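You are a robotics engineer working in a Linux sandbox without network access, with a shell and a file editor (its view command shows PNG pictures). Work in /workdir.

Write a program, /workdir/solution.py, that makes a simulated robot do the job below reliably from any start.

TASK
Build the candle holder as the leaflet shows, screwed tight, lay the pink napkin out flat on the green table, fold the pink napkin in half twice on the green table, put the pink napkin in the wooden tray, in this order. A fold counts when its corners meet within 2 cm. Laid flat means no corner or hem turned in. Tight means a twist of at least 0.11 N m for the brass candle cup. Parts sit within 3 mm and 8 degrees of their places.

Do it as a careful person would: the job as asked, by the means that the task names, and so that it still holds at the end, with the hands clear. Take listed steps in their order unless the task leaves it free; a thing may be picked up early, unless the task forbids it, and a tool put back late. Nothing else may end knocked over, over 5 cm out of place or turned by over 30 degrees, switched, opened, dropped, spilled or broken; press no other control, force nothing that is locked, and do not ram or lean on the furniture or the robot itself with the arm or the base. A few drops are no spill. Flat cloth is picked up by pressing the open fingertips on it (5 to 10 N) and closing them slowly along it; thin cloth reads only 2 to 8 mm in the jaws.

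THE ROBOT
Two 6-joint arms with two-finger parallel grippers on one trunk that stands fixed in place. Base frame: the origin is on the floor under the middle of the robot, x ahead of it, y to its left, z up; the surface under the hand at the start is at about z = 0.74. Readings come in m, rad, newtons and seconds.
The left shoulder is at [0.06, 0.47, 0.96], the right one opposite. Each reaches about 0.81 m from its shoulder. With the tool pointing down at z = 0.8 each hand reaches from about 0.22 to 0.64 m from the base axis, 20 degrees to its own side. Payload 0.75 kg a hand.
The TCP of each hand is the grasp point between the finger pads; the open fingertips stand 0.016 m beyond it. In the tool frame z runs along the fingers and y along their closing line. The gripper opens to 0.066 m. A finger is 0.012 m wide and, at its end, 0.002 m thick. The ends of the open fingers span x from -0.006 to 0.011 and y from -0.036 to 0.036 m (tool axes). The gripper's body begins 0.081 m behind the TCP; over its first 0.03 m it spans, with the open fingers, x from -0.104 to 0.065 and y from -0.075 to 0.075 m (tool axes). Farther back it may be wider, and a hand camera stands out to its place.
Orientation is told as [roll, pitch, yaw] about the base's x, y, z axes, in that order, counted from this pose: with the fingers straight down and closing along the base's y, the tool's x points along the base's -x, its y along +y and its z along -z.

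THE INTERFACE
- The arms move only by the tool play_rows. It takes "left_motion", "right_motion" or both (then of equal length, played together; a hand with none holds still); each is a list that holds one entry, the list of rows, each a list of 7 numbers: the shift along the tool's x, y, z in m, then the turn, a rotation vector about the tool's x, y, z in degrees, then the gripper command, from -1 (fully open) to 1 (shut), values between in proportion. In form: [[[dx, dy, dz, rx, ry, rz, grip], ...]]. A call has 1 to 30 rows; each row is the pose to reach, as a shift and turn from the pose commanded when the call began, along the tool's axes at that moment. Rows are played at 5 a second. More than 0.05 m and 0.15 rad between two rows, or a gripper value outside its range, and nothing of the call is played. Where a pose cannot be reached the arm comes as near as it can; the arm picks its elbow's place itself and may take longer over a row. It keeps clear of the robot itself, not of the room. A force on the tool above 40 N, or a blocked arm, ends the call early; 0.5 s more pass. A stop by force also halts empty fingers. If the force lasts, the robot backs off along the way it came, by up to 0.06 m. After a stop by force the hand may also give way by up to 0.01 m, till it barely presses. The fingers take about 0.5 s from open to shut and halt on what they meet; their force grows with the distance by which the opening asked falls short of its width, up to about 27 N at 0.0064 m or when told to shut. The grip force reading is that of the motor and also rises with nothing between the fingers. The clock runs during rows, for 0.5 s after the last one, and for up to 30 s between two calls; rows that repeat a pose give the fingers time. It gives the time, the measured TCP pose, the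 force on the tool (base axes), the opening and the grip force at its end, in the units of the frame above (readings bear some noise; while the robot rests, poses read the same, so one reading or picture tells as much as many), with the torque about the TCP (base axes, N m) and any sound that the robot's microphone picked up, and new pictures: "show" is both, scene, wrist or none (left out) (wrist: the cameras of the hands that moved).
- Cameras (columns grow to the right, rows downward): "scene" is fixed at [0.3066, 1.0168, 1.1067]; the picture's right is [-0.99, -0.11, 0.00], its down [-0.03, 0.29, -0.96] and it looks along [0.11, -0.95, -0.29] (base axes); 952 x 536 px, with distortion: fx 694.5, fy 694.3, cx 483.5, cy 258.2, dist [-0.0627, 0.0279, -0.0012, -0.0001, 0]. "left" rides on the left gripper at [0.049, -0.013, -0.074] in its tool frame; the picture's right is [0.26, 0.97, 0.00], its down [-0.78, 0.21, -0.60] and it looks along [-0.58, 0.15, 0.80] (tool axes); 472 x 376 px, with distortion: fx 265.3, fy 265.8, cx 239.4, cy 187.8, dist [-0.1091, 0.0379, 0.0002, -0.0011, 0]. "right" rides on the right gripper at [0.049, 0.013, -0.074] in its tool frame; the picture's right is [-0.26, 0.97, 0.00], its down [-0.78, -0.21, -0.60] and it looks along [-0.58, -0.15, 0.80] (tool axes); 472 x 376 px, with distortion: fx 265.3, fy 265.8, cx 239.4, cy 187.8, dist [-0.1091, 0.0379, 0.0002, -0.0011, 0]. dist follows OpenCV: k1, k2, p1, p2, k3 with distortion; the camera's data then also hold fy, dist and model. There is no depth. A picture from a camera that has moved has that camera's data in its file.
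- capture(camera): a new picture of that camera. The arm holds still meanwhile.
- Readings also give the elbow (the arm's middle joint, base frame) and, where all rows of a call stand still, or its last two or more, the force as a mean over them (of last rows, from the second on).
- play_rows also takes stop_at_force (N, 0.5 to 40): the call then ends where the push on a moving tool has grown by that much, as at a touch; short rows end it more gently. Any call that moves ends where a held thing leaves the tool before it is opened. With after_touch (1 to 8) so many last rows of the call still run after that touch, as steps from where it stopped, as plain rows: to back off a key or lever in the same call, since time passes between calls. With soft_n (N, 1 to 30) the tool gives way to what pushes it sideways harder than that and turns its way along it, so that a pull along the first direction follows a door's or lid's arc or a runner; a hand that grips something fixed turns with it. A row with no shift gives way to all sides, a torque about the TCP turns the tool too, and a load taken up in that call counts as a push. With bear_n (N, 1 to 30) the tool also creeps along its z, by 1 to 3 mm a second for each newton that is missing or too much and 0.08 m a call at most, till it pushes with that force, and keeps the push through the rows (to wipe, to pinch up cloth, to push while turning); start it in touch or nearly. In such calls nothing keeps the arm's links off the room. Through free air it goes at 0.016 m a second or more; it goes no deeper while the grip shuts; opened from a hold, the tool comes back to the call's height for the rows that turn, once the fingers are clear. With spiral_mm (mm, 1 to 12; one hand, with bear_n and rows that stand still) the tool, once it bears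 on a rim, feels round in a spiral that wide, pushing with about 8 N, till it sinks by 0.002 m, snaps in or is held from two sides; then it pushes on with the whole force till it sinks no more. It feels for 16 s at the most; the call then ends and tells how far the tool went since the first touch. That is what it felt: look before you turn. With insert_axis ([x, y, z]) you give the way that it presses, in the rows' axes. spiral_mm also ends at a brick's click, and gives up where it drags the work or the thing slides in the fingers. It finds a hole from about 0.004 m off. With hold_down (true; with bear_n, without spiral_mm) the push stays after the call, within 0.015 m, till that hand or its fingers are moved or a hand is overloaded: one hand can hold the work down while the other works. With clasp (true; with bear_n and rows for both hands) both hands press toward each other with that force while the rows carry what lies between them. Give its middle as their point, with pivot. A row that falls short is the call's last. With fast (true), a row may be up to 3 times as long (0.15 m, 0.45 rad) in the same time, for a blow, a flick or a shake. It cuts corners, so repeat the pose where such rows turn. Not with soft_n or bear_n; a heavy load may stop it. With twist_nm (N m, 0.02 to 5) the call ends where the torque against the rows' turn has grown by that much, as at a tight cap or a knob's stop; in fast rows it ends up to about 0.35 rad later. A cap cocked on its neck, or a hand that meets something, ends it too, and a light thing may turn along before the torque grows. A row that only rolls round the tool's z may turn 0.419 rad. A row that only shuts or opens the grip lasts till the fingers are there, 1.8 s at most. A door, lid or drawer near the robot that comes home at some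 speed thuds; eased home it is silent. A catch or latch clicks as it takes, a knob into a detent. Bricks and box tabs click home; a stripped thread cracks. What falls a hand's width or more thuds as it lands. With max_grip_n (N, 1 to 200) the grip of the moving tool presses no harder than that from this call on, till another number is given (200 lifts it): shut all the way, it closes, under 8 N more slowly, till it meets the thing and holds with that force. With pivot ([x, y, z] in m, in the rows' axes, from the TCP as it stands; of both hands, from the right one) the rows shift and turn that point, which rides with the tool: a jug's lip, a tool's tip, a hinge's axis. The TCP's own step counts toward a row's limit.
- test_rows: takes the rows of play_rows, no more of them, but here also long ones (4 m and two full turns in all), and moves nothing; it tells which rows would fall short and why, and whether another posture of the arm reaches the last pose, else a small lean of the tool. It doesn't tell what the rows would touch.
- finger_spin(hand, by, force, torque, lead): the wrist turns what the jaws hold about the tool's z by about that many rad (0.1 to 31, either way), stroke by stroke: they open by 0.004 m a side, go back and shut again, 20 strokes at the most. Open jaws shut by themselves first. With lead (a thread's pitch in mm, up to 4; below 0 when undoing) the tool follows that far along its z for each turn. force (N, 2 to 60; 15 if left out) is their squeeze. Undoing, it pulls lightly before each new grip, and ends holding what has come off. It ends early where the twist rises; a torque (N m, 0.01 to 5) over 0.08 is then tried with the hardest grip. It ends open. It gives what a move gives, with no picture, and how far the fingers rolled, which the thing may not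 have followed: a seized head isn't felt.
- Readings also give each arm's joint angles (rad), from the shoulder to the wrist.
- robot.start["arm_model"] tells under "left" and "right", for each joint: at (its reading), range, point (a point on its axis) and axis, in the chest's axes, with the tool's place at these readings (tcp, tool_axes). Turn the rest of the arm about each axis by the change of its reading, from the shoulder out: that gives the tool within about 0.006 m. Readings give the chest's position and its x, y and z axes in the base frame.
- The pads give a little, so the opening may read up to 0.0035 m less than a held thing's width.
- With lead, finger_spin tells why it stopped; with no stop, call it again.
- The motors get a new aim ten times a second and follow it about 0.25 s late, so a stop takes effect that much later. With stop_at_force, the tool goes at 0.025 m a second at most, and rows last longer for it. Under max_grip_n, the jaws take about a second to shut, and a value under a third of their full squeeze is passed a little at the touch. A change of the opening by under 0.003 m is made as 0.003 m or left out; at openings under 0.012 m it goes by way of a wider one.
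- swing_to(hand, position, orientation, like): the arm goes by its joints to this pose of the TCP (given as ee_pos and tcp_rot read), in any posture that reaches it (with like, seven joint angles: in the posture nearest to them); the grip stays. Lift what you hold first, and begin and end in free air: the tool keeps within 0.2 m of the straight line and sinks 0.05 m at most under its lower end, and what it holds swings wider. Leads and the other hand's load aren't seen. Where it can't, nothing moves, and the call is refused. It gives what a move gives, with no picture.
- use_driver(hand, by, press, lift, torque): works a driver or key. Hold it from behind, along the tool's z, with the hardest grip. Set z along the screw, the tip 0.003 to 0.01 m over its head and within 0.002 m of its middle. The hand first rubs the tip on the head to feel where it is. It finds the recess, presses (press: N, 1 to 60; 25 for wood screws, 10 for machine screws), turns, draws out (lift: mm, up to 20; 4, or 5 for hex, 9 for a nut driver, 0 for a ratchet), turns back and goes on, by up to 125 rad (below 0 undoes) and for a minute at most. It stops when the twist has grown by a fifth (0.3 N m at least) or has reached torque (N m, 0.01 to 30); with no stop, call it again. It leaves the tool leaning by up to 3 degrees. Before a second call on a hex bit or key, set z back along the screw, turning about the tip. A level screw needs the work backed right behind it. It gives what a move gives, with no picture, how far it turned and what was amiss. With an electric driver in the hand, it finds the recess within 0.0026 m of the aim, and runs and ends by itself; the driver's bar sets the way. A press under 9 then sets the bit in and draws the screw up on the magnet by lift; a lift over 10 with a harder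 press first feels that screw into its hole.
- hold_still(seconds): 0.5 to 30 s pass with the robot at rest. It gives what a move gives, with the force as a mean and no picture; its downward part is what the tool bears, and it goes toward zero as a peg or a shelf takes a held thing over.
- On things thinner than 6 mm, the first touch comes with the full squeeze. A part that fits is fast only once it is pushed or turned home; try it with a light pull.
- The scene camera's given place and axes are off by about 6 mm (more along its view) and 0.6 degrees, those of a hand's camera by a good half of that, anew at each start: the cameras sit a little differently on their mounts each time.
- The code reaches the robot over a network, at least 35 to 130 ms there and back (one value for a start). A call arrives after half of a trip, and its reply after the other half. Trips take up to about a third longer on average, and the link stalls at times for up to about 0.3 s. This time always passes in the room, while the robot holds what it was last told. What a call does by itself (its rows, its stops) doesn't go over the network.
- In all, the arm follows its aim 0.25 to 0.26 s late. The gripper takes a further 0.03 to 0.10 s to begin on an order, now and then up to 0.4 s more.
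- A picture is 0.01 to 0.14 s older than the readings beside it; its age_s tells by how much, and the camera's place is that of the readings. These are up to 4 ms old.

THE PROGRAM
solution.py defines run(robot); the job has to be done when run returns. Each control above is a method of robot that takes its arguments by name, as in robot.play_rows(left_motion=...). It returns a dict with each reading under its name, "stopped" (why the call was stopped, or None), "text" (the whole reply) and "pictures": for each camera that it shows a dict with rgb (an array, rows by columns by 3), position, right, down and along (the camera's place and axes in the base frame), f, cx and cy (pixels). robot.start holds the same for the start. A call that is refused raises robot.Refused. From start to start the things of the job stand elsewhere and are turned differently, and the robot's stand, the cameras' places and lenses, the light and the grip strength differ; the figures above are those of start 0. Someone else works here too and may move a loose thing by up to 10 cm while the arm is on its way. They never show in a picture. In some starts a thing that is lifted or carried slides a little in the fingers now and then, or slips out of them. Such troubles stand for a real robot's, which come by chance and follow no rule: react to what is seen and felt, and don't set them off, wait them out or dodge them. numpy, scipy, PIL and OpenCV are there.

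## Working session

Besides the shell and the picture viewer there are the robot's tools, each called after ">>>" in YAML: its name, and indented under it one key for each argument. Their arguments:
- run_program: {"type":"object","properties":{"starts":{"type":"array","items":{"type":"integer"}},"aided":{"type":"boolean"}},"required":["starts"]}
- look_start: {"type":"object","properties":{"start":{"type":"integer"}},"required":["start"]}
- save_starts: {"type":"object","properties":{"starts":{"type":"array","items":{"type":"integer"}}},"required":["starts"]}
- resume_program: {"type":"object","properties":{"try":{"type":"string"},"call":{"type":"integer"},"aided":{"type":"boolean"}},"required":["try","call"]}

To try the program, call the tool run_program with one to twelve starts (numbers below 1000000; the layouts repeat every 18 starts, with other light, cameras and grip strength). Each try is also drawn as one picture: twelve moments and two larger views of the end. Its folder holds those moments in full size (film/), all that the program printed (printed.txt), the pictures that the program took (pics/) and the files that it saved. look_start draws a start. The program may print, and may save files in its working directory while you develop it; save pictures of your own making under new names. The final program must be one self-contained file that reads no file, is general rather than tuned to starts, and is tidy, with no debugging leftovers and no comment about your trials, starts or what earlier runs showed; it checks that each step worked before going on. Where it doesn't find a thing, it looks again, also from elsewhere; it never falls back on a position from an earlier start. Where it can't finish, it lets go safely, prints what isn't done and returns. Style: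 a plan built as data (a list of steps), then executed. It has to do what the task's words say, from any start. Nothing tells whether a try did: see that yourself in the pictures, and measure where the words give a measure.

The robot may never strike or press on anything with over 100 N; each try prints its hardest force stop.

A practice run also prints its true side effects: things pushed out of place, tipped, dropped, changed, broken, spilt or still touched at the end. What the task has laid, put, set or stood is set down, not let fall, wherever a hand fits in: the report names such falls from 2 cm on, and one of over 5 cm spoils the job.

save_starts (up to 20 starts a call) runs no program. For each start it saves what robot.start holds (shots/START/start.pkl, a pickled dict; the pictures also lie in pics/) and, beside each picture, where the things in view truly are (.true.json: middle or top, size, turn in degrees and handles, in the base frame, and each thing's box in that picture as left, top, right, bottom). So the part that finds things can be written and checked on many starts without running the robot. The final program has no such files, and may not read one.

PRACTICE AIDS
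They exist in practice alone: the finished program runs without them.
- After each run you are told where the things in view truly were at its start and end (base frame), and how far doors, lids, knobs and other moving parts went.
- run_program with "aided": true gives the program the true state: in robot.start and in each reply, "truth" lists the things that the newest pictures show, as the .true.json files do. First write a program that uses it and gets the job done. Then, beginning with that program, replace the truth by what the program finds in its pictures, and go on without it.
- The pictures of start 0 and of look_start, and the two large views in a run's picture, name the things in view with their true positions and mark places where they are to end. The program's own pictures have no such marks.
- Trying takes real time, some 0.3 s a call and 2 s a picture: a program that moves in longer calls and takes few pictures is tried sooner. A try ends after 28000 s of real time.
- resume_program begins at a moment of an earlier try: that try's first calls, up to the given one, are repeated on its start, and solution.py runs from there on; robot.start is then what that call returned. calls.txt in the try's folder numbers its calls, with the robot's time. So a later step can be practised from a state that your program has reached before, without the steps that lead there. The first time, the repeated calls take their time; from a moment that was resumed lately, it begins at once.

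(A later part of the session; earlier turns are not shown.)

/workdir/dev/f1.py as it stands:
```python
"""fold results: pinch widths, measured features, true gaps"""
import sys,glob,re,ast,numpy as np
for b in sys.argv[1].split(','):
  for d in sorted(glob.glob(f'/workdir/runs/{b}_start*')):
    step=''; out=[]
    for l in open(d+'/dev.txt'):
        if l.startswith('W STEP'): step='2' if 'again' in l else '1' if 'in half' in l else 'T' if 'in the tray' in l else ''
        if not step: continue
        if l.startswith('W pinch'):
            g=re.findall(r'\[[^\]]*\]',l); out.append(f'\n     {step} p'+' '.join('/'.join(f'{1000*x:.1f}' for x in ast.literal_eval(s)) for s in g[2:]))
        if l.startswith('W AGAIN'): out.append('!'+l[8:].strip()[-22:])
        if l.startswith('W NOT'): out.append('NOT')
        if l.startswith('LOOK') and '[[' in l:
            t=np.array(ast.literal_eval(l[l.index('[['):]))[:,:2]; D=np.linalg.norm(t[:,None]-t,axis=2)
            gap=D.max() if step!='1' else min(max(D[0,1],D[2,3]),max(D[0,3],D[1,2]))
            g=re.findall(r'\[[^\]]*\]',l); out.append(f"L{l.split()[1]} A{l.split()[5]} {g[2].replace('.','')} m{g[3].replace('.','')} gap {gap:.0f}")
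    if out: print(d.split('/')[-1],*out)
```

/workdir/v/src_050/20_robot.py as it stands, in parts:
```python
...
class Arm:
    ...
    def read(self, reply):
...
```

```bash
cd /workdir; python3 dev/f1.py 045,046,047,048,049,050 2>&1 | cut -c1-170 | grep -v '^     T' | head -190
```

```text
045_start0 
     1 p1.5/1.9 L106 A0.498 [167 328] m[1 4 3 6] gap 11 
     2 p2.7/2.3 L136 A0.263 [178 167] m[14 12 17  1] gap 29
045_start11 
     1 p1.9/1.9 L107 A0.515 [169 329] m[6 7 4 0] gap 6 
     2 p1.9/2.3 L139 A0.282 [185 193] m[ 0 25  1  9] gap 85
045_start22 
     1 p2.0/2.0 L69 A0.507 [161 336] m[ 5 10 14  9] gap 23 
     2 p2.2/1.7 L103 A0.296 [211 197] m[ 1 17  1  6] gap 116 NOT
045_start29 
     1 p2.1/2.1 L104 A0.499 [163 328] m[4 4 1 5] gap 7 
     2 p3.0/2.1 L134 A0.261 [175 171] m[16  1  2  8] gap 25
045_start3 
     1 p1.9/1.9 L84 A0.496 [160 328] m[3 8 3 9] gap 7 !t of reach for folding
045_start4 
     1 p2.0/2.0 L69 A0.498 [162 332] m[ 7  2 13  7] gap 21 
     2 p1.8/1.7 L99 A0.323 [232 202] m[  2 112  10   4] gap 168 NOT
045_start40 
     1 p1.8/1.8 L70 A0.502 [162 329] m[2 3 1 9] gap 5 
     2 p2.8/1.6 L100 A0.271 [173 175] m[12  1  4 12] gap 22
045_start47 
     1 p1.8/2.1 L103 A0.503 [167 329] m[7 1 5 6] gap 15 
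     2 p2.4/2.4 L133 A0.313 [208 203] m[0 9 6 3] gap 119
045_start58 
     1 p1.8/1.9 L121 A0.5 [161 332] m[2 8 2 9] gap 8 
     2 p2.9/3.6 L151 A0.271 [174 171] m[ 6  9  7 19] gap 20
045_start65 
     1 p1.9/1.9 L102 A0.506 [169 328] m[5 6 6 5] gap 7 
     2 p2.7/2.9 L132 A0.255 [167 166] m[ 8  6  6 17] gap 30
045_start8 
     1 p1.8/2.4 L126 A0.517 [166 330] m[9 4 8 7] gap 13 
     2 p1.8/2.1 L156 A0.332 [207 225] m[ 0 77  2  9] gap 128
047_start0 
     1 p2.3/1.9 
     1 p L95 A0.5 [168 328] m[2 5 1 8] gap 7 
     2 p3.0/2.3 
     2 p !ave not got the crease L112 A0.472 [167 310] m[5 4 1 7] gap 297 !not lie folded in half
047_start1 
     1 p2.4/2.4 
     1 p L86 A0.506 [164 328] m[5 7 2 8] gap 9 
     2 p3.3/3.9 
     2 p L118 A0.26 [174 170] m[ 3  7 16  6] gap 27 
047_start22 
     1 p2.2/2.2 
     1 p L65 A0.497 [159 330] m[3 5 0 3] gap 8 
     2 p2.2/2.2 
     2 p !ave not got the crease L82 A0.493 [164 326] m[1 3 0 4] gap 329 
     2 p2.2/2.2 
     2 p !ave not got the crease L103 A0.495 [167 323] m[10  3  1  8] gap 328 
     2 p2.2/2.5 
     2 p !ave not got the crease L120 A0.486 [167 319] m[ 1  3  0 11] gap 328 
     2 p2.2/1.7 
     2 p !ave not got the crease L137 A0.487 [167 320] m[ 2  3  1 15] gap 328 
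     2 p2.0/2.2 
     2 p !ave not got the crease L158 A0.486 [168 326] m[ 1  2  3 14] gap 328 
     2 p2.2/2.2 
     2 p !ave not got the crease L175 A0.47 [170 324] m[ 2  5  2 11] gap 327
047_start29 
     1 p2.1/2.4 
     1 p L76 A0.497 [167 323] m[5 4 2 8] gap 6 
     2 p3.3/4.5 
     2 p L108 A0.249 [166 158] m[1 2 3 6] gap 9 
047_start4 
     1 p2.2/2.2 
     1 p L64 A0.492 [161 331] m[9 5 1 8] gap 4 
     2 p2.2/2.8 
     2 p !ave not got the crease L85 A0.491 [168 322] m[12  1  1  6] gap 318 
     2 p2.2/3.8 
     2 p !ave not got the crease L102 A0.493 [172 321] m[ 0  2  2 11] gap 319 
     2 p12.9/2.1 
     2 p !ave not got the crease L122 A0.49 [169 318] m[6 2 1 0] gap 316 
     2 p2.2/3.4 
     2 p !ave not got the crease L139 A0.492 [169 327] m[ 6  2 11  9] gap 320 
     2 p2.2/2.7 
     2 p !ave not got the crease L156 A0.462 [173 310] m[ 2  6 10 12] gap 310 !not lie folded in half
047_start40 
     1 p2.3/2.3 
     1 p L65 A0.494 [161 329] m[6 2 2 9] gap 2 
     2 p3.7/3.0 
     2 p L97 A0.257 [173 165] m[10 10  1  5] gap 13 
047_start58 
     1 p2.2/2.3 
     1 p L64 A0.493 [160 328] m[9 2 0 9] gap 4 
     2 p2.5/2.3 
     2 p !ave not got the crease L81 A0.49 [168 327] m[6 1 2 4] gap 318 
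     2 p2.2/2.3 
     2 p !ave not got the crease L98 A0.493 [167 326] m[4 1 6 2] gap 317 
     2 p2.6/2.1 
     2 p !ave not got the crease L115 A0.49 [169 316] m[12  7  7 26] gap 307 
     2 p13.8/3.6 
     2 p !ave not got the crease L131 A0.49 [167 323] m[7 6 8 7] gap 314 
     2 p2.2/2.7 
     2 p !ave not got the crease L148 A0.469 [173 303] m[ 9  3  5 12] gap 288 !not lie folded in half
047_start69 
     1 p2.3/2.3 
     1 p L179 A0.501 [163 328] m[ 3  5 12  4] gap 16 
     2 p2.2/2.8 
     2 p !ave not got the crease L196 A0.494 [164 320] m[3 6 7 2] gap 318
048_start1 
     1 p2.4/2.4 2.1/2.1 L129 A0.505 [163 327] m[7 6 3 5] gap 6 
     2 p13.2/4.8 12.6/3.3 !ave not got the crease
048_start10 
     1 p2.3/2.3 2.0/1.7 L100 A0.502 [162 329] m[6 3 6 1] gap 14 
     2 p4.3/4.9 2.6/2.6 L122 A0.251 [168 162] m[2 0 6 5] gap 34 
048_start22 
     1 p1.7/2.2 1.7/2.2 L181 A0.504 [167 330] m[5 7 1 6] gap 12 
     2 p13.4/4.2 12.3/3.9 !ave not got the crease
048_start4 
     1 p2.2/2.2 1.8/2.0 L65 A0.49 [161 331] m[4 4 0 8] gap 5 
     2 p2.2/2.8 2.2/2.2 !ave not got the crease 
     1 p2.2/2.2 1.7/2.2 L151 A0.513 [167 331] m[5 8 6 3] gap 9 
     2 p2.9/4.3 2.9/2.7 L173 A0.257 [174 162] m[ 2 10  4  6] gap 13 
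048_start40 
     1 p2.1/2.3 2.1/2.3 L65 A0.503 [162 331] m[3 5 0 9] gap 8 
     2 p3.2/3.7 2.5/2.5 !ave not got the crease 
     1 p2.3/2.3 1.6/2.3 L125 A0.517 [169 334] m[1 8 2 6] gap 7 
     2 p3.2/4.4 2.5/2.5 !ave not got the crease
048_start51 
     1 p2.4/2.2 1.9/1.6 L175 A0.515 [166 330] m[7 5 3 9] gap 9 
     2 p2.4/3.2 1.9/3.2 !ave not got the crease
048_start58 
     1 p2.2/2.3 1.6/1.9 L65 A0.497 [160 335] m[12  5  0  6] gap 12 
     2 p11.9/3.9 10.4/3.5 !ave not got the crease
050_start1 
     1 p2.4/2.4 2.1/2.1 L88 A0.508 [169 328] m[4 7 4 5] gap 9 
     2 p2.4 1.8 L112 A0.267 [209 179] m[2 5 3 4] gap 77 !the napkin do not meet 
     1 p2.4/2.1 2.4/2.1 L210 A0.502 [166 326] m[5 6 4 0] gap 5 
     2 p2.7 2.7 L230 A0.261 [172 169] m[ 3  2 19  1] gap 38 !the napkin do not meet
050_start10 
     1 p2.3/2.3 2.3/2.0 L129 A0.497 [162 330] m[3 6 5 5] gap 23 
     2 p4.1/4.1 4.1/4.1 L151 A0.26 [171 164] m[ 2 13  4  2] gap 23 
050_start11 
     1 p2.3/2.3 1.9/1.9 L103 A0.527 [171 332] m[ 7  7  0 10] gap 8 !the napkin do not meet 
     1 p2.3/2.3 1.9/2.3 L163 A0.524 [171 329] m[8 8 3 7] gap 4 
     2 p2.7 2.7 L183 A0.247 [165 173] m[5 5 6 3] gap 27 !the napkin do not meet 
     1 p2.3/2.3 1.9/1.9 L261 A0.519 [170 328] m[ 8  3 12  6] gap 18 
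     2 p2.3 1.9 L282 A0.244 [153 191] m[14  4 17 13] gap 66 !the napkin do not meet
050_start15 
     1 p4.2/2.3 4.2/1.5 L128 A0.502 [166 327] m[4 5 4 4] gap 20 
     2 p1.9 1.9 L149 A0.232 [194 169] m[14 32  2 38] gap 157 !the napkin do not meet 
     1 p2.3/2.3 1.9/2.3 L305 A0.519 [165 331] m[6 5 3 6] gap 2
050_start22 
     1 p1.7/2.2 1.7/2.0 L77 A0.499 [161 331] m[4 6 0 9] gap 4 
     2 p3.6 2.2 L98 A0.214 [162 160] m[0 6 6 3] gap 41 !the napkin do not meet 
     1 p2.2/13.2 2.2/12.0 !ave not got the crease L219 A0.947 [320 325] m[ 5  2 11  5] gap 315 !pkin does not lie flat 
     1 p2.2/2.5 2.2/2.0 L268 A0.506 [163 339] m[ 9  1 29  5] gap 39 
     2 p2.0 2.0 L292 A0.208 [187 149] m[13  8 23 19] gap 146 !the napkin do not meet
050_start29 
     1 p2.1/2.4 2.1/2.1 L99 A0.505 [167 327] m[4 2 6 0] gap 4 
     2 p3.3 2.7 L120 A0.249 [167 168] m[5 4 4 8] gap 37 !the napkin do not meet
050_start33 
     1 p2.4/2.4 2.4/2.4 L90 A0.516 [167 330] m[2 6 5 5] gap 7 
     2 p2.0/4.1 2.0/4.1 !ave not got the crease L107 A0.5 [168 320] m[ 2  8  5 11] gap 306 
     2 p3.4/3.7 3.1/3.7 L129 A0.279 [186 172] m[ 5 14 26  8] gap 34 !the napkin do not meet 
     1 p2.4/2.0 2.0/2.0 L248 A0.515 [164 332] m[8 2 5 8] gap 16 
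     2 p2.0/3.4 1.7/3.4 !ave not got the crease L267 A0.498 [168 321] m[11  3  2  2] gap 320 
     2 p2.4/3.7 2.4/3.7 !ave not got the crease L284 A0.495 [165 323] m[10  3 19  4] gap 314 
     2 p2.0/3.7 2.0/3.7 !ave not got the crease L303 A0.481 [171 316] m[11  3 22  6] gap 320 
     2 p2.0/3.4 1.7/2.7 !ave not got the crease L320 A0.49 [168 321] m[10  5  8  8] gap 317
050_start4 
     1 p2.2/2.0 1.8/2.0 L75 A0.492 [161 329] m[6 6 1 7] gap 6 
     2 p2.1 1.8 L95 A0.281 [207 182] m[14 18  5 23] gap 207 !the napkin do not meet
050_start40 
     1 p2.3/2.3 1.6/1.8 L130 A0.498 [160 331] m[2 5 4 5] gap 18 
     2 p2.1 1.8 L153 A0.241 [212 169] m[ 18   0   2 271] gap 148 !the napkin do not meet 
     1 p2.3/2.1 1.6/2.1 L310 A0.516 [165 332] m[7 5 5 3] gap 9 
     2 p2.3 2.3 L331 A0.252 [167 169] m[ 4 16  9  1] gap 33 !the napkin do not meet
050_start58 
     1 p2.2/2.3 1.6/1.9 L65 A0.503 [164 327] m[ 4  2  0 11] gap 3 
     2 p2.2/2.3 1.8/1.8 !ave not got the crease L82 A0.5 [164 327] m[0 4 1 6] gap 319 
     2 p3.0/3.4 2.3/3.4 !ave not got the crease L99 A0.49 [168 327] m[11  3  8  2] gap 298 
     2 p4.2/2.7 2.7/1.9 L121 A0.269 [172 172] m[17  9 10 11] gap 20 !the napkin do not meet
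050_start69 
     1 p2.1/2.2 2.1/2.2 L173 A0.512 [164 329] m[4 7 5 1] gap 6 
     2 p2.8 2.2 L193 A0.248 [174 165] m[13 18  4  3] gap 27 !the napkin do not meet
```

```bash
cd /workdir; cat dev/f2.py; python3 dev/f2.py 044,045,047,048,050 2>&1 | cut -c1-220 | head -80
```

```text
"""corner offsets after fold 2, in the frame of the site (along lay heading, along crease), by layer"""
import sys,glob,re,ast,numpy as np,math
for b in sys.argv[1].split(','):
  for d in sorted(glob.glob(f'/workdir/runs/{b}_start*')):
    step=''; prev=None
    try: lines=open(d+'/dev.txt').read().split('\n')
    except: continue
    for l in lines:
        if l.startswith('W STEP'): step='2' if 'again' in l else '1' if 'in half' in l else 'T' if 'in the tray' in l else ''; got=False
        if l.startswith('W fold') and step=='2':
            nums=[float(x) for x in re.findall(r'-?\d+\.\d*(?:e-?\d+)?',l.replace('float64',''))]; a0,a1=nums[2],nums[5]; start=np.array(nums[:2]); before=prev; hist=[]
        if l.startswith('W pinch') and 'hard' not in l: w=l[l.rindex('['):].strip()
        if l.startswith('W carried') and step=='2' and '[[' in l: got=True; hist.append(np.array(ast.literal_eval(l[l.index('[['):])))
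        if l.startswith('LOOK') and '[[' in l:
            t=np.array(ast.literal_eval(l[l.index('[['):])); prev=t
            if step=='2' and got:
                u=np.array([math.cos(a0),math.sin(a0)]); side=(before[:,:2]-1000*start)@u; z=before[:,2]
                order=sorted(range(4),key=lambda k:(side[k]<0, z[k] if side[k]>0 else -z[k]))
                R=np.array([[math.cos(a1),math.sin(a1)],[-math.sin(a1),math.cos(a1)]]); p=(t[order,:2]-t[:,:2].mean(0))@R.T
                print(d.split('/')[-1],w,'arm',np.abs(side[order]).round().astype(int),'hangz',hist[0][order,2],'along',p[:,0].round().astype(int),'across',p[:,1].round().astype(int),'z',t[order,2])
044_start0 [0.0034, 0.0027] arm [165 166 158 161] hangz [ 5 10 25  6] along [  7   4 -15   4] across [ 5  0 -7  1] z [1 2 1 1]
044_start10 [0.0038, 0.0023] arm [163 162 156 156] hangz [-1 29 37 29] along [ 36  10 -46   0] across [ 16 -11  10 -16] z [1 5 1 1]
044_start22 [0.0017, 0.0025] arm [136 156 164 159] hangz [ 1  8 12  1] along [ 29   7 -13 -23] across [ 27 -41 -15  29] z [2 8 1 1]
044_start29 [0.0027, 0.0024] arm [157 157 166 162] hangz [17 13 11 13] along [-2 10 -3 -4] across [-8 -7  5 10] z [1 3 1 0]
044_start3 [0.0031, 0.0022] arm [158 166 156 137] hangz [ 3  6 11 19] along [ 10   8  -3 -15] across [ 2 -9 -7 15] z [9 9 1 2]
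044_start33 [0.0041, 0.0017] arm [158 154 155 168] hangz [-10  14  41  26] along [ 29   9 -31  -8] across [  8   3   2 -14] z [ 1 12  0  1]
044_start4 [0.0018, 0.002] arm [154 161 157 171] hangz [-35  17   9   1] along [ 41  -2  -9 -30] across [122 -78 -77  32] z [1 9 1 1]
045_start0 [0.0027, 0.0023] arm [168 170 155 157] hangz [1 9 5 1] along [ 10   5 -19   4] across [ 1 -7 -4  9] z [ 1 10  1  1]
045_start11 [0.0019, 0.0023] arm [159 154 160 167] hangz [1 3 6 3] along [ 21 -10  -8  -3] across [ 43 -12 -37   7] z [20  2  1 14]
045_start22 [0.0022, 0.0017] arm [150 160 158 170] hangz [1 9 1 1] along [ 43  -3 -12 -28] across [ 54 -47 -48  42] z [3 9 1 1]
045_start29 [0.003, 0.0021] arm [159 160 162 163] hangz [1 1 4 5] along [  5   8 -16   3] across [ 4  0 -7  2] z [2 1 1 1]
045_start4 [0.0018, 0.0017] arm [150 156 161 170] hangz [1 8 1 1] along [ 59 -10 -10 -38] across [ 89 -64 -63  38] z [ 1 11  1  1]
045_start40 [0.0028, 0.0016] arm [155 156 161 166] hangz [ 1 10  2  1] along [  7   4 -14   3] across [ 0  6 -7  1] z [ 1 11  1  1]
045_start47 [0.0024, 0.0024] arm [157 156 167 166] hangz [1 1 1 1] along [ 39  -3 -10 -25] across [ 29 -50 -45  67] z [1 3 1 0]
045_start58 [0.0029, 0.0036] arm [157 157 164 170] hangz [ 1 10  1  1] along [  6   3 -13   4] across [ 2 -2 -4  4] z [ 1 10  1  1]
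045_start65 [0.0027, 0.0029] arm [162 162 159 164] hangz [1 1 4 4] along [  8   9 -16  -1] across [ 2  8 -8 -2] z [1 1 1 1]
045_start8 [0.0018, 0.0021] arm [165 156 163 157] hangz [1 1 1 1] along [ 53  -4 -25 -24] across [ 47 -67 -39  59] z [1 1 4 1]
047_start1 [0.0033, 0.0039] arm [164 156 164 163] hangz [ 1 24  1  1] along [ 10 -12  -2   4] across [-3 12 -8 -1] z [3 3 1 3]
047_start29 [0.0033, 0.0045] arm [162 164 157 151] hangz [12  5  5  6] along [ 1  4 -4 -2] across [ 0 -1  1  1] z [7 6 1 2]
047_start40 [0.0037, 0.003] arm [164 162 156 156] hangz [22 23 14 13] along [-1  3 -5  3] across [ 6  3 -3 -7] z [4 5 1 1]
048_start10 [0.0026, 0.0026] arm [158 160 151 163] hangz [15 23 19 13] along [  9   8 -19   2] across [  4   4 -15   7] z [1 6 0 1]
048_start4 [0.0029, 0.0027] arm [171 163 156 155] hangz [13 28 14 15] along [ 8 -1 -5 -2] across [ 0  5  1 -6] z [1 5 1 1]
050_start1 [0.0018] arm [158 158 163 160] hangz [1 1 1 1] along [ 15   4 -31  12] across [-19  -9  42 -15] z [3 2 2 2]
050_start1 [0.0027] arm [157 158 159 162] hangz [1 5 1 1] along [ 14   1 -23   8] across [-6 -4 -1 11] z [1 7 1 3]
050_start10 [0.0041, 0.0041] arm [155 156 158 148] hangz [14 19 14 19] along [ 5  8 -4 -8] across [  3   7   1 -10] z [ 9 16  1 10]
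050_start11 [0.0027] arm [163 160 159 160] hangz [1 5 1 1] along [ 13  -3 -11   1] across [  2   5 -11   4] z [1 8 1 2]
050_start11 [0.0019] arm [149 160 150 157] hangz [ 3  1 12  1] along [ 34  22 -31 -25] across [-12  17  -1  -4] z [14  6  2  0]
050_start15 [0.0019] arm [156 154 167 169] hangz [1 1 2 1] along [  7  53  15 -75] across [ 62  -9  20 -72] z [1 1 1 1]
050_start22 [0.0022] arm [163 166 155 155] hangz [2 1 1 1] along [  9  13 -24   2] across [ 10  10  -7 -12] z [2 1 4 4]
050_start22 [0.002] arm [155 176 147 162] hangz [0 1 6 1] along [ 47  38 -18 -68] across [ 13  37  13 -63] z [ 1 37  2  1]
050_start29 [0.0027] arm [164 162 158 160] hangz [1 5 1 1] along [ 8 -3 -9  4] across [-12 -12  21   2] z [2 5 1 2]
050_start33 [0.0031, 0.0037] arm [153 152 153 151] hangz [ 8 28  4  6] along [  7 -14   3   4] across [-8 19 -6 -5] z [2 1 1 2]
050_start4 [0.0018] arm [167 163 154 155] hangz [ 1 10 17  1] along [ 83  13 -20 -77] across [ -29   44   92 -107] z [ 1 19  1  1]
050_start40 [0.0018] arm [168 158 161 155] hangz [5 1 1 1] along [ 54  21   8 -83] across [-29   5  70 -47] z [ 8 32  2  1]
050_start40 [0.0023] arm [160 164 150 158] hangz [5 3 1 1] along [10  9 -9 -9] across [  3 -12  16  -8] z [8 9 1 1]
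050_start58 [0.0027, 0.0019] arm [157 151 139 141] hangz [11 37 14 17] along [13 -5 -6 -1] across [ 1 10 -5 -6] z [1 4 1 2]
050_start69 [0.0022] arm [165 161 157 158] hangz [1 1 1 5] along [ 11   7 -13  -5] across [-8 -4 -1 14] z [ 1  2  1 10]
```

```bash
cd /workdir; cat > dev/f9.py <<'E'
"""fold-2 pinches against the offsets between the layers"""
import sys,glob,re,ast,numpy as np,math
for b in sys.argv[1].split(','):
  for d in sorted(glob.glob(f'/workdir/runs/{b}_start*')):
    step=''; prev=None
    for l in open(d+'/dev.txt').read().split('\n'):
        if l.startswith('W STEP'): step='2' if 'again' in l else ''
        if l.startswith('LOOK') and '[[' in l: prev=np.array(ast.literal_eval(l[l.index('[['):])); rt=l.split()[3]
        if l.startswith('W fold') and step=='2':
            nums=[float(x) for x in re.findall(r'-?\d+\.\d*(?:e-?\d+)?',l.replace('float64',''))]; a0=nums[2]; start=np.array(nums[:2]); span=nums[6]; leans=l[l.index('[['):].split('],')[0][2:7],l[l.index('[['):].split('], [')[-1][:4]
        if l.startswith('W pinch') and step=='2' and 'hard' not in l and span>0.05:
            u=np.array([math.cos(a0),math.sin(a0)]); v=np.array([-u[1],u[0]]); p=(prev[:,:2]-1000*start)@np.c_[u,v]
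            out=[]
            for s in (1,-1):
                k=[i for i in range(4) if p[i,0]*s>0]
                if len(k)!=2: continue
                k.sort(key=lambda i:prev[i,2]); out.append(f"bot {p[k[0]].round()} top-bot {(p[k[1]]-p[k[0]]).round()} z{prev[k,2]}")
            print(d.split('/')[-1],rt,l[8:].replace('0.00',''),*out)
E
python3 dev/f9.py 045,047,048,050 | cut -c1-200; grep -n "W fold" runs/050_start10/dev.txt | tail -1; grep -A32 "STEP fold the napkin in half again" runs/050_start10/dev.txt | cut -c1-230 | head -60
```

```text
047_start0 372 [13, 11] [0.0125, 0.0137] [3, 23] bot [156.  91.] top-bot [-1.  4.] z[4 5] bot [-161.   90.] top-bot [-7.  2.] z[1 6]
047_start1 382 [17, 11] [0.0156, 0.0153] [33, 39] bot [164.  83.] top-bot [-8.  4.] z[1 2] bot [-163.   80.] top-bot [-1. -2.] z[ 1 11]
047_start22 304 [11, 13] [0.0132, 0.0137] [22, 22] bot [163.  87.] top-bot [ 8. -3.] z[4 5] bot [-157.   87.] top-bot [3. 0.] z[ 1 12]
047_start22 421 [8, 9] [0.0143, 0.0137] [22, 22] bot [164.  82.] top-bot [ 8. -1.] z[4 5] bot [-157.   84.] top-bot [ 8. -1.] z[ 1 13]
047_start22 564 [9, 10] [0.0137, 0.0134] [22, 25] bot [162.  82.] top-bot [6. 1.] z[5 5] bot [-160.   78.] top-bot [19.  6.] z[ 1 13]
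047_start22 733 [10, 10] [0.0143, 0.0134] [22, 17] bot [160.  80.] top-bot [ 7. -0.] z[5 5] bot [-161.   74.] top-bot [26. 13.] z[ 1 12]
047_start22 859 [5, 11] [0.0137, 0.0132] [2, 22] bot [161.  82.] top-bot [6. 0.] z[4 4] bot [-160.   73.] top-bot [36. 19.] z[ 1 11]
047_start22 1034 [10, 9] [0.0134, 0.0137] [22, 22] bot [154.  87.] top-bot [11. -2.] z[4 4] bot [-162.   73.] top-bot [34. 19.] z[ 1 11]
047_start29 325 [13, 18] [0.0126, 0.0138] [33, 45] bot [162.  89.] top-bot [ 1. -3.] z[8 9] bot [-151.   91.] top-bot [-6.  0.] z[1 2]
047_start4 301 [6, 15] [0.0132, 0.0146] [22, 28] bot [166.  86.] top-bot [-1.  0.] z[1 2] bot [-152.   84.] top-bot [-0.  4.] z[ 1 10]
047_start4 445 [11, 9] [0.0127, 0.0127] [22, 38] bot [165.  81.] top-bot [-0. -1.] z[1 2] bot [-150.   77.] top-bot [-3.  1.] z[ 1 10]
047_start4 560 [11, 17] [0.037, 0.0358] [0.0129, 21] bot [164.  81.] top-bot [-2. -2.] z[1 2] bot [-155.   70.] top-bot [5. 8.] z[ 1 10]
047_start4 754 [11, 10] [0.0146, 0.0134] [22, 34] bot [161.  84.] top-bot [ 5. -0.] z[1 1] bot [-150.   80.] top-bot [2. 2.] z[ 1 11]
047_start4 851 [12, 10] [0.0129, 0.0132] [22, 27] bot [157.  76.] top-bot [11. -7.] z[1 1] bot [-140.   83.] top-bot [-12.  -6.] z[ 1 11]
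047_start40 308 [15, 18] [0.0131, 0.0129] [37, 3] bot [164.  86.] top-bot [-2. -1.] z[2 3] bot [-156.   87.] top-bot [0. 1.] z[ 1 10]
047_start58 303 [20, 20] [0.0145, 0.0152] [25, 23] bot [166.  85.] top-bot [-3.  3.] z[1 3] bot [-154.   90.] top-bot [-1.  0.] z[ 1 10]
047_start58 425 [9, 18] [0.0191, 0.02] [22, 23] bot [162.  90.] top-bot [-7.  1.] z[1 3] bot [-156.   91.] top-bot [ 2. -4.] z[ 1 11]
047_start58 555 [21, 11] [0.0153, 0.0142] [26, 21] bot [163.  78.] top-bot [-8.  2.] z[1 3] bot [-154.   82.] top-bot [ 7. -2.] z[ 1 11]
047_start58 771 [7, 14] [0.0139, 0.0147] [0.0138, 36] bot [156.  93.] top-bot [-18.   6.] z[1 2] bot [-151.   85.] top-bot [15.  6.] z[ 1 12]
047_start58 881 [14, 19] [0.0143, 0.013] [22, 27] bot [161.  78.] top-bot [-16.   6.] z[1 2] bot [-153.   82.] top-bot [9. 3.] z[ 1 10]
047_start69 1134 [16, 18] [0.0292, 0.0303] [22, 28] bot [156.  65.] top-bot [-8. 14.] z[20 28] bot [-159.   80.] top-bot [-5.  2.] z[1 9]
048_start1 665 [13, 20] [0.0204, 0.021] [0.0132, 48] [0.0126, 33] bot [153.  80.] top-bot [4. 4.] z[1 2] bot [-162.   80.] top-bot [ 1. -5.] z[ 1 13]
048_start10 500 [18, 15] [0.013, 0.0122] [43, 49] [26, 26] bot [158.  88.] top-bot [ 2. -1.] z[1 5] bot [-163.   87.] top-bot [12. -7.] z[ 1 13]
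048_start22 885 [17, 13] [0.0202, 0.0204] [0.0134, 42] [0.0123, 39] bot [157.  92.] top-bot [12. -4.] z[1 1] bot [-157.   85.] top-bot [-4. -2.] z[ 1 12]
048_start4 334 [6, 13] [0.0122, 0.0127] [22, 28] [22, 22] bot [165.  83.] top-bot [1. 1.] z[1 2] bot [-153.   82.] top-bot [1. 5.] z[ 1 12]
048_start4 838 [12, 17] [0.0123, 0.0127] [29, 43] [29, 27] bot [171.  86.] top-bot [-7.  4.] z[1 3] bot [-155.   87.] top-bot [-1.  4.] z[1 5]
048_start40 306 [10, 15] [0.0196, 0.0202] [32, 37] [25, 25] bot [162.  86.] top-bot [ 8. -3.] z[4 5] bot [-153.   87.] top-bot [-3. -0.] z[ 1 10]
048_start40 630 [17, 18] [0.0202, 0.0207] [32, 44] [25, 25] bot [166.  83.] top-bot [-2.  6.] z[4 5] bot [-154.   87.] top-bot [-5.  2.] z[1 3]
048_start51 862 [13, 19] [0.0135, 0.0143] [24, 32] [19, 32] bot [166.  66.] top-bot [-2.  8.] z[1 3] bot [-153.   79.] top-bot [ 2. -5.] z[ 1 11]
048_start58 323 [12, 15] [0.021, 0.0206] [0.0119, 39] [0.0104, 35] bot [164.  76.] top-bot [ 0. 12.] z[1 2] bot [-153.   86.] top-bot [-2.  4.] z[ 1 10]
050_start10 502 [12, 15] [0.0151, 0.0151] [41, 41] [41, 41] bot [155.  84.] top-bot [2. 7.] z[1 2] bot [-148.   69.] top-bot [-9. 21.] z[0 4]
050_start33 437 [13, 12] [0.0143, 0.0136] [2, 41] [2, 41] bot [157.  71.] top-bot [2. 7.] z[1 9] bot [-156.   80.] top-bot [-6.  4.] z[1 3]
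050_start33 516 [17, 10] [0.0153, 0.0143] [34, 37] [31, 37] bot [153.  74.] top-bot [-1.  9.] z[1 8] bot [-151.   86.] top-bot [-2.  1.] z[1 4]
050_start33 1288 [6, 12] [0.0136, 0.0139] [2, 34] [17, 34] bot [153.  79.] top-bot [ 12. -10.] z[1 9] bot [-164.   82.] top-bot [11.  0.] z[1 9]
050_start33 1395 [18, 10] [0.015, 0.0136] [24, 37] [24, 37] bot [157.  74.] top-bot [-3.  1.] z[1 5] bot [-163.   79.] top-bot [20.  4.] z[1 8]
050_start33 1485 [6, 11] [0.0129, 0.0143] [2, 37] [2, 37] bot [155.  78.] top-bot [-8.  3.] z[1 4] bot [-159.   88.] top-bot [17. -1.] z[1 8]
050_start33 1588 [15, 6] [0.015, 0.0133] [2, 34] [17, 27] bot [158.  68.] top-bot [-8.  4.] z[1 4] bot [-162.   77.] top-bot [19.  1.] z[1 8]
050_start58 293 [8, 16] [0.0143, 0.0146] [22, 23] [18, 18] bot [166.  88.] top-bot [-3. -0.] z[1 5] bot [-156.   94.] top-bot [ 1. -2.] z[ 1 10]
050_start58 378 [10, 11] [0.0123, 0.0138] [3, 34] [23, 34] bot [165.  88.] top-bot [-3. -0.] z[1 3] bot [-154.   92.] top-bot [6. 0.] z[ 1 10]
050_start58 490 [10, 12] [0.0138, 0.0146] [42, 27] [27, 19] bot [157.  92.] top-bot [-6. -0.] z[1 3] bot [-141.   93.] top-bot [ 2. -1.] z[1 9]
169:W fold (array([0.4305, 0.0707]), -1.4926127831523555) (array([0.4625, 0.036 ]), -0.9) 0.118 [[-0.0, -0.0, -0.0, 0.1, 0.1, 0.1, 0.1], [0.3, 0.3, 0.3, 0.3, 0.3, 0.3, 0.3]] [0.7, 0.55]
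W STEP fold the napkin in half again
W fold (array([0.4305, 0.0707]), -1.4926127831523555) (array([0.4625, 0.036 ]), -0.9) 0.118 [[-0.0, -0.0, -0.0, 0.1, 0.1, 0.1, 0.1], [0.3, 0.3, 0.3, 0.3, 0.3, 0.3, 0.3]] [0.7, 0.55]
  [130] t=244.5 rt=514 play_rows {'max_grip_n': 200} l:15 [0.4406, 0.123, 0.9211] F[-9.6, 8.7, -1.0] Tz-0.1 w0.0499 r:15 [0.3281, 0.0037, 0.9182] F[-5.4, -12.7, -0.5] Tz-0.13 w0.0499 
  [131] t=246.1 rt=516 play_rows  l:5 [0.4932, 0.0758, 0.7869] F[-12.9, 11.9, 1.8] Tz0.03 w0.0499 r:5 [0.3671, 0.0672, 0.7857] F[-8.9, -18.2, 1.5] Tz0.05 w0.0499 
  [132] capture left
W line left [ 0.0001 -0.001 ]
  [133] capture right
W line right [ 0.0001 -0.0015]
  [134] t=247.9 rt=520 play_rows  l:3 [0.4958, 0.0751, 0.768] F[-13.9, 12.0, 3.2] Tz0.03 w0.0499 r:3 [0.3654, 0.0628, 0.7602] F[-4.7, -7.2, 3.0] Tz0.05 w0.0499 
  [135] t=249.3 rt=524 play_rows  l:4 [0.4953, 0.0743, 0.7592] F[-2.6, 3.8, 11.7] Tz0.04 w0.0499 r:4 [0.3662, 0.0631, 0.757] F[-5.4, -9.5, 15.2] Tz-0.03 w0.0499 
W e [array([-1.8, -1.3,  0.5]), array([ 0.8, -1. ,  1. ])]
  [136] t=253.3 rt=541 play_rows {'max_grip_n': 12} l:9 [0.4956, 0.0745, 0.7592] F[-2.7, 2.2, 11.6] Tz0.01 w0.0151 r:9 [0.3676, 0.0631, 0.7569] F[1.7, 5.3, 15.3] Tz-0.02 w0.0151 
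  [137] t=255.1 rt=548 play_rows  l:4 [0.4965, 0.0735, 0.7596] F[10.2, -10.0, -0.3] Tz-0.01 w0.0139 r:4 [0.368, 0.0635, 0.7577] F[5.5, 11.9, -1.9] Tz-0.02 w0.0139 stopped in row 4 (left hand): the held thing left the tool; the com
  [138] t=256.9 rt=555 play_rows {'max_grip_n': 4} l:3 [0.4957, 0.0739, 0.7601] F[2.9, -3.2, 0.3] Tz0.04 w0.0041 r:3 [0.3678, 0.0628, 0.7587] F[-0.3, -3.5, 1.1] Tz0.0 w0.0041 
  [139] t=258.0 rt=558 play_rows {'max_grip_n': 200} l:2 [0.4957, 0.0739, 0.7601] F[3.1, -2.7, 0.8] Tz0.01 w0.0041 r:2 [0.3678, 0.0628, 0.7587] F[-1.4, -3.3, 0.9] Tz-0.02 w0.0041 
W pinch [12, 15] [0.0151, 0.0151] [0.0041, 0.0041] [0.0041, 0.0041]
  [140] t=261.0 rt=576 play_rows  l:12 [0.5357, 0.0413, 0.9313] F[-7.5, 4.3, -0.2] Tz-0.16 w0.0041 r:12 [0.4111, -0.0102, 0.9249] F[11.5, 14.7, 0.7] Tz-0.1 w0.0041 
  [141] t=263.9 rt=588 play_rows  l:11 [0.5855, -0.0139, 0.9084] F[-0.9, -1.6, 2.6] Tz-0.11 w0.0041 r:11 [0.4779, -0.1052, 0.9077] F[4.4, 4.0, 3.5] Tz0.04 w0.0041 
  [142] capture scene
W carried [0.0041, 0.0041] [[592, -1, 14], [622, -24, 19], [613, -27, 14], [596, -17, 19]]
  [143] t=267.2 rt=603 play_rows  l:12 [0.4761, 0.13, 0.7838] F[6.0, -6.6, -5.2] Tz-0.12 w0.0041 r:12 [0.3712, 0.0355, 0.7866] F[2.8, 4.0, 0.9] Tz0.05 w0.0038 
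  [144] capture scene
W carried [0.0041, 0.0038] [[569, 28, 1], [581, 22, 16], [576, 22, 9], [558, 24, 10]]
  [145] t=268.6 rt=610 play_rows {'max_grip_n': 200} l:2 [0.4847, 0.1406, 0.7838] F[4.8, -3.0, -5.4] Tz0.08 w0.0249 r:2 [0.3669, 0.0348, 0.7844] F[-6.5, -19.9, 3.4] Tz-0.02 w0.0249 
  [146] t=269.8 rt=614 play_rows  l:3 [0.4685, 0.1586, 0.7879] F[6.3, -4.5, -5.3] Tz0.02 w0.0249 r:3 [0.3517, 0.0566, 0.7919] F[-6.6, -22.5, 3.3] Tz0.01 w0.0249 
  [147] t=271.1 rt=615 play_rows  l:3 [0.4698, 0.1581, 0.8391] F[-1.7, -0.8, -4.3] Tz0.01 w0.0249 r:3 [0.3506, 0.0547, 0.8318] F[0.7, -0.6, -5.7] Tz-0.02 w0.0249 
  [148] t=272.8 rt=617 play_rows  l:5 [0.4158, 0.1981, 0.9512] F[6.6, -5.0, -1.6] Tz0.16 w0.0249 r:5 [0.3153, -0.0019, 0.9476] F[5.8, 17.7, 0.6] Tz0.06 w0.0249 
  [149] t=277.3 rt=621 play_rows  l:19 [0.4211, 0.2765, 1.0527] F[-9.5, 1.1, -3.2] Tz0.08 w0.0661 r:19 [0.4202, -0.2052, 1.0583] F[-9.8, -4.2, -5.1] Tz0.08 w0.0661 
  [150] capture left
  [151] capture right
LOOK 151 rt 623 area 0.26 [164. 159. 158. 147.] [223. 220.] [171. 164.] [ 2. 13.  4.  2.] True 0.27 0.757 [[569, 28, 1], [581, 22, 16], [576, 22, 9], [558, 24, 10]]
W stagger [4. 7.]
W STEP find the tray
```

```bash
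cd /workdir; cat src/10_geometry.py; cat dev/fake.py dev/z0.py; sed -n 262,272p src/65_napkin.py
```

```text
import dataclasses
import functools
import itertools
import math

import cv2
import numpy as np

TABLE_Z = 0.74          # height of the table top
TIP = 0.016             # the fingertips stand this far beyond the TCP
OPENING = 0.066         # widest gap of the fingers
DOWN = np.diag([-1.0, 1.0, -1.0])
UP = np.array([0.0, 0.0, 1.0])


class Failed(Exception):
    """A step could not be done."""


class Again(Failed):
    """A step went wrong in a way that another try may mend."""


class Undone(Again):
    """What an earlier step did no longer holds."""


# --------------------------------------------------------------------------------------------
# Geometry
# --------------------------------------------------------------------------------------------

def norm(v):
    return float(np.linalg.norm(v))


def unit(v):
    return np.asarray(v, float) / np.maximum(np.linalg.norm(v, axis=-1, keepdims=True), 1e-12)


def dot(a, b):
    return (a * b).sum(-1)


def turn(vector):
    """Rotation matrix of a rotation vector."""
    return cv2.Rodrigues(np.array(vector, float))[0]


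def turn_of(matrix):
    """Rotation vector of a rotation matrix."""
    skew = np.array([matrix[2, 1] - matrix[1, 2], matrix[0, 2] - matrix[2, 0], matrix[1, 0] - matrix[0, 1]]) / 2
    cosine = (np.trace(matrix) - 1) / 2
    if cosine < -0.99:
        return cv2.Rodrigues(np.array(matrix))[0].ravel()
    return unit(skew) * math.atan2(norm(skew), cosine)


def wrap(angle):
    return (angle + math.pi) % (2 * math.pi) - math.pi


def heading(v):
    return math.atan2(v[1], v[0])


def toward(angle):
    return np.array([math.cos(angle), math.sin(angle)])


def across(v):
    """The plane vector turned a quarter turn to the left."""
    return np.array([-v[1], v[0]])


def at(xy, height=0.0):
    """The point at this height over the table."""
    return np.array([xy[0], xy[1], TABLE_Z + height])


def attitude(yaw, lean=0.0):
    """Tool orientation: fingers down, closing across the heading yaw, their tips leaning out along it."""
    return turn(UP * yaw) @ turn([0, -lean, 0]) @ DOWN


def yaw_of(rot):
    return heading(rot[:2, 1]) - math.pi / 2


def between(a, b, share):
    """The pose a share of the way from pose a to pose b."""
    return a[0] + share * (b[0] - a[0]), turn(share * turn_of(b[1] @ a[1].T)) @ a[1]


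def fit_rectangle(points):
    """The smallest rectangle round plane points: its centre, the heading nearest to x of a side, and its sizes."""
    centre, sizes, degrees = cv2.minAreaRect((1000 * points).astype(np.float32))
    quarters = round(degrees / 90)
    return np.array(centre) / 1000, math.radians(degrees - 90 * quarters), np.roll(sizes, quarters) / 1000


class Box:
    """A box, or an array of like boxes: the middle, the axes as columns, and the half sizes along them."""

    def __init__(self, middle, axes, half):
        self.middle, self.axes, self.half = np.array(middle, float), np.array(axes, float), np.array(half, float)

    def gap(self, other):
        """The widest slab that fits between the two boxes; below zero where they overlap."""
        own, others = np.broadcast_arrays(self.axes, other.axes)
        a, b = np.swapaxes(own, -1, -2), np.swapaxes(others, -1, -2)
        mixed = np.cross(a[..., None, :], b[..., None, :, :]).reshape(*a.shape[:-2], 9, 3)
        normals = np.concatenate([a, b, mixed], -2)
        lengths = np.linalg.norm(normals, axis=-1)
        gaps = (np.abs(normals @ (other.middle - self.middle)[..., None])[..., 0]
                - np.abs(normals @ own) @ self.half - np.abs(normals @ others) @ other.half)
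        return np.where(lengths > 1e-3, gaps / np.maximum(lengths, 1e-3), -1).max(-1)


def slab(centre, angle, half, height):
    """A box that stands on the table, with these half sizes along and across a heading."""
    return Box(at(centre, height / 2), turn(UP * angle), (*half, height / 2))


def hand_box(pose):
    """The gripper's body and wrist, with the TCP at this pose or these poses."""
    return Box(pose[0] + pose[1] @ [-0.0195, 0, -0.135], pose[1], [0.0845, 0.075, 0.06])


STAND = Box((-0.1, 0, 0.81), np.eye(3), (0.28, 0.7, 0.03))     # the slab that carries the arms
TABLE = Box((0.6, 0, TABLE_Z - 0.1), np.eye(3), (1.0, 1.0, 0.1))


def raised(pose, height):
    return pose[0] + UP * height, pose[1]


def tipped(tip, rot):
    """The pose that has the fingertips over tip, with their lower edge at its height."""
    return tip - rot @ [0.003, 0, TIP] + 0.005 * np.abs(rot[..., 2, :1]) * UP, rot


def cheapest(cost, pos, rot, complaint):
    """The pose of least cost."""
    best = np.argmin(cost)
    if not np.isfinite(cost[best]):
        raise Failed(complaint)
    return pos[best], rot[best]


"""Dry run: python3 fake.py RUN  -> runs solution.py's run() on a kinematic robot over a flat picture of that run's table."""
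import sys, os, shutil
run=sys.argv[1]; key=run.split('_start')[1]
d=f'/workdir/v/fake_start{key}'; shutil.rmtree(d,ignore_errors=True); os.makedirs(d); os.chdir(d)
if os.environ.get('QUIET'): open('.link','w')
exec(open('/workdir/solution.py').read().replace("def run(robot)","def run_(robot)"))
Lg,B0,V0=logged_views('/workdir/runs/'+run); load_cal(B0,key,V0)
wv=[v for v in V0 if v.arm]
sel=[v for v in wv if str(v.n) in sys.argv[2].split(',')] if len(sys.argv)>2 else wv[-2:]
TOP=Map(sel,(0.45,0.1),0.55); TINT=np.where(TOP.known[...,None],TOP.tint,0).astype(np.float32)
class Fake:
    class Refused(Exception): pass
    def __init__(s):
        s.start=Lg[0][2]; s.b=Body(Replay(s.start)); load_cal(s.b,key); s.r=dict(s.start); s.t=0
        s.cmd={a:a.chain(a.q+a.sag(a.q))[2:] for a in s.b.arms}; s.v0={a:[v for v in wv if v.cam==a.name][0] for a in s.b.arms}
        s.truth=sel[-1].truth; s.slack={a:np.zeros(6) for a in s.b.arms}; s.qc={a:a.q+a.sag(a.q) for a in s.b.arms}
    def put(s,a,pos,rot,grip):
        qc=a.solve(pos,rot,s.qc[a]); p,r=a.chain(qc)[2:]
        if norm(p-pos)>0.003: print('!!! short',a.name,pos,norm(p-pos))
        if (qc<a.limits[:,0]).any() or (qc>a.limits[:,1]).any(): print('!!! limit',a.name,qc)
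        if pos[2]<0.9 and (pos[0]<0.215 or hand_box((pos+UP*0.012,rot)).gap(STAND)<-0.02): print('!!! stand',a.name,pos)
        s.slack[a]=np.clip(s.slack[a]+qc-s.qc[a],-1.2*a.STICK,1.2*a.STICK); s.qc[a]=qc
        q=qc-a.sag(qc)-s.slack[a]; p,r=a.chain(q)[2:]
        low=a.chain(q+a.offsets); low=(low[2]+TIP*low[3][:,2])[2]-TABLE_Z
        if low<0: q=a.solve(p-UP*low,r,q); p,r=a.chain(q)[2:]
        m=r@DOWN.T; j=np.array(s.r[a.name+'_joint angles'],float); j[a.JOINTS]=q
        s.r.update({a.name+'_ee_pos':list(p.round(4)),a.name+'_tcp_rot':[math.atan2(m[2,1],m[2,2]),-math.asin(m[2,0]),math.atan2(m[1,0],m[0,0])],a.name+'_joint angles':list(j),a.name+'_width':round(max((1-grip)/2*OPENING,0.002),4)})
        a.read(s.r)
    def reply(s,**kw):
        return {**s.r,'t':s.t,'stopped':None,'text':'','pictures':{},'truth':list(s.truth.values()),**kw}
    def play_rows(s,**kw):
        M={a:np.array(kw[a.name+'_motion'][0]) for a in s.b.arms if a.name+'_motion' in kw}; n=len(next(iter(M.values())))
        assert 1<=n<=30 and all(len(m)==n for m in M.values())
        for a,m in M.items():
            dd=np.diff(np.r_[np.zeros((1,7)),m],axis=0)
            if np.linalg.norm(dd[:,:3],axis=1).max()>0.05 or (np.linalg.norm(np.radians(dd[:,3:6]),axis=1).max()>0.15 and np.abs(m[:,:5]).max()>0): print('!!! REFUSED',np.linalg.norm(dd[:,:3],axis=1).max(),np.linalg.norm(np.radians(dd[:,3:6]),axis=1).max())
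        c0=dict(s.cmd); worst=9
        for k in range(n):
            for a,m in M.items():
                s.cmd[a]=(c0[a][0]+c0[a][1]@m[k,:3],c0[a][1]@turn(np.radians(m[k,3:6]))); s.put(a,*s.cmd[a],m[k,6])
            worst=min(worst,hand_box(s.b.left.pose).gap(hand_box(s.b.right.pose)))
        if worst<0.005: print('!!! hands gap',worst)
        if 'bear_n' in kw:
            for a,m in M.items():
                s.cmd[a]=(s.cmd[a][0]-UP*min(0.08,a.tip[2]-TABLE_Z+0.008),s.cmd[a][1]); s.put(a,*s.cmd[a],m[-1,6])
        s.t+=0.5+0.2*n
        return s.reply()
    def hold_still(s,seconds): s.t+=seconds; return s.reply()
    def capture(s,camera):
        p=dict([v for v in V0 if v.cam==camera][0].raw)
        if camera!='scene':
            a=s.b.left if camera=='left' else s.b.right; v=s.v0[a]; tcp,tool=v.joints[2:]; pos,rot=a.chain(a.q)[2:]; T=rot@tool.T
            p['position']=pos+T@(v.told[0]-tcp); p['right'],p['down'],p['along']=(T@v.told[1]).T
            w=View(p,a); g=w.ground(np.stack(np.meshgrid(np.arange(w.size[0]),np.arange(w.size[1])),-1).astype(float))
            px=((g[...,:2]-TOP.origin)/TOP.step).astype(np.float32); t=cv2.remap(TINT,px[...,1],px[...,0],cv2.INTER_LINEAR)+a.table
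            gg=t[...,2]-(t[...,0]+t[...,1])/3; im=np.clip(np.exp(np.dstack([gg+t[...,0],gg,gg+t[...,1]]))-4,0,255).astype(np.uint8); im[finger_mask(w,0)]=30; p['rgb']=im
        return s.reply(pictures={camera:p})
run_(Fake())
def run(robot):
    robot=Recorder(robot); body=Body(robot); dev_cal(robot,body)
    views,spots=dev_survey(os.environ['RUN']); room=Room(views,spots); f=Folder(body,room,views); b=Builder(body,room)
    say('W napkin',f.napkin.centre,f.napkin.area/SIDE**2,room.tray)
    body.move({arm:[park_pose(arm)] for arm in body.arms})
    VARIANTS[int(dev_key(robot))]=int(os.environ.get('VAR',0)); dev_clear(body,room,b); f.uncover(); room.built=list(PARTS); room.places={p:np.array([0.4,room.tray[0][1]+0.72]) for p in PARTS}
    f.choose_site(); f.look(); p=f.plan_sweep(f.hems()); say('W',bool(p)); f.sweep(*p); f.look()
    def shape(c,a,hx,hy):
        n=Napkin.__new__(Napkin); n.quad=c+np.array([(-1,1),(-1,-1),(1,-1),(1,1)])*(hx,hy)@turn(UP*a)[:2,:2].T; n.area=4*hx*hy; n.middle,n.angle,n.sizes=fit_rectangle(n.quad); n.centre=c
        n.rim=np.concatenate([np.linspace(p,q,int(norm(p-q)*1000),endpoint=False) for p,q in zip(n.quad,np.roll(n.quad,-1,0))]); n.corners=[]; n.map=Map.__new__(Map); n.map.step=0.001
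        n.chord=lambda xy,w:(lambda h:(xy-((xy-c)@w+h)*w,xy+(h-(xy-c)@w)*w))(hx if abs(w@toward(a))>0.7 else hy)
        n.is_flat=lambda l=0:True; n.stagger=lambda w:np.zeros(2); f.napkin=n; return n
    shape(*f.site,0.15,0.155); f.sweep(*f.plan_sweep(f.hems())); f.look()
    for ks in ((0,3),(1,2)):
        n=shape(*f.site,0.16,0.16); n.corners=[Corner(n.quad[k],0,0,int(np.linalg.norm(n.rim-n.quad[k],axis=1).argmin())) for k in ks]
        for c in n.corners: c.score=0.8
        f.swept=[FAR]; f.sweep(*f.plan_sweep(f.hems())); f.look()
    for sd in (NEAR,FAR): shape(*f.site,0.15,0.155); f.sweep_out(sd); f.look()
    for q in square(*f.site): f.stroke(q-0.015*unit(q-f.site[0]),unit(q-f.site[0])); f.look()
    f.stretch(*f.hems()[0][1:]); f.look(); f.sweep_out(); f.look()
    shape(*f.site,0.15,0.155); f.square_up(); f.look(); f.fetch(); f.look(); shape(*f.site,0.16,0.16)
    look=f.look; pf=f.fold; S=[]
    def fold(poses,site,least,*a):
        S.append(site); return pf(poses,site,least,*a)
    globals()['DOUBLED']=0.001
    f.fold=fold; f.look=lambda c=None:(look(),shape(*S[-1],0.08,0.16))[1]; f.fold_once()
    f.look=lambda c=None:(look(),shape(*S[-1],0.08,0.08))[1]
    try: f.fold_again()
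    except Undone as e: say('W',e)
    f.find_tray()
    try: f.put_in_tray()
    except Again as e: say('W',e)
    import resource; say('W mem',resource.getrusage(0).ru_maxrss/1000)
                far = np.linalg.norm(cloth - xy, axis=1)
                if far.min() > part.radius + 0.003:
                    break
                way = unit(self.napkin.centre - xy)
                order = np.argsort(np.linalg.norm(cloth - xy - way * (part.radius + 0.03), axis=1))
                self.tug(cloth[order[:3000:300]], 0.06 * way)
                self.look()
        self.body.travel({arm: park_pose(arm) for arm in self.body.arms})

    def choose_site(self):
        """Find the square where the napkin is to be laid out."""
```

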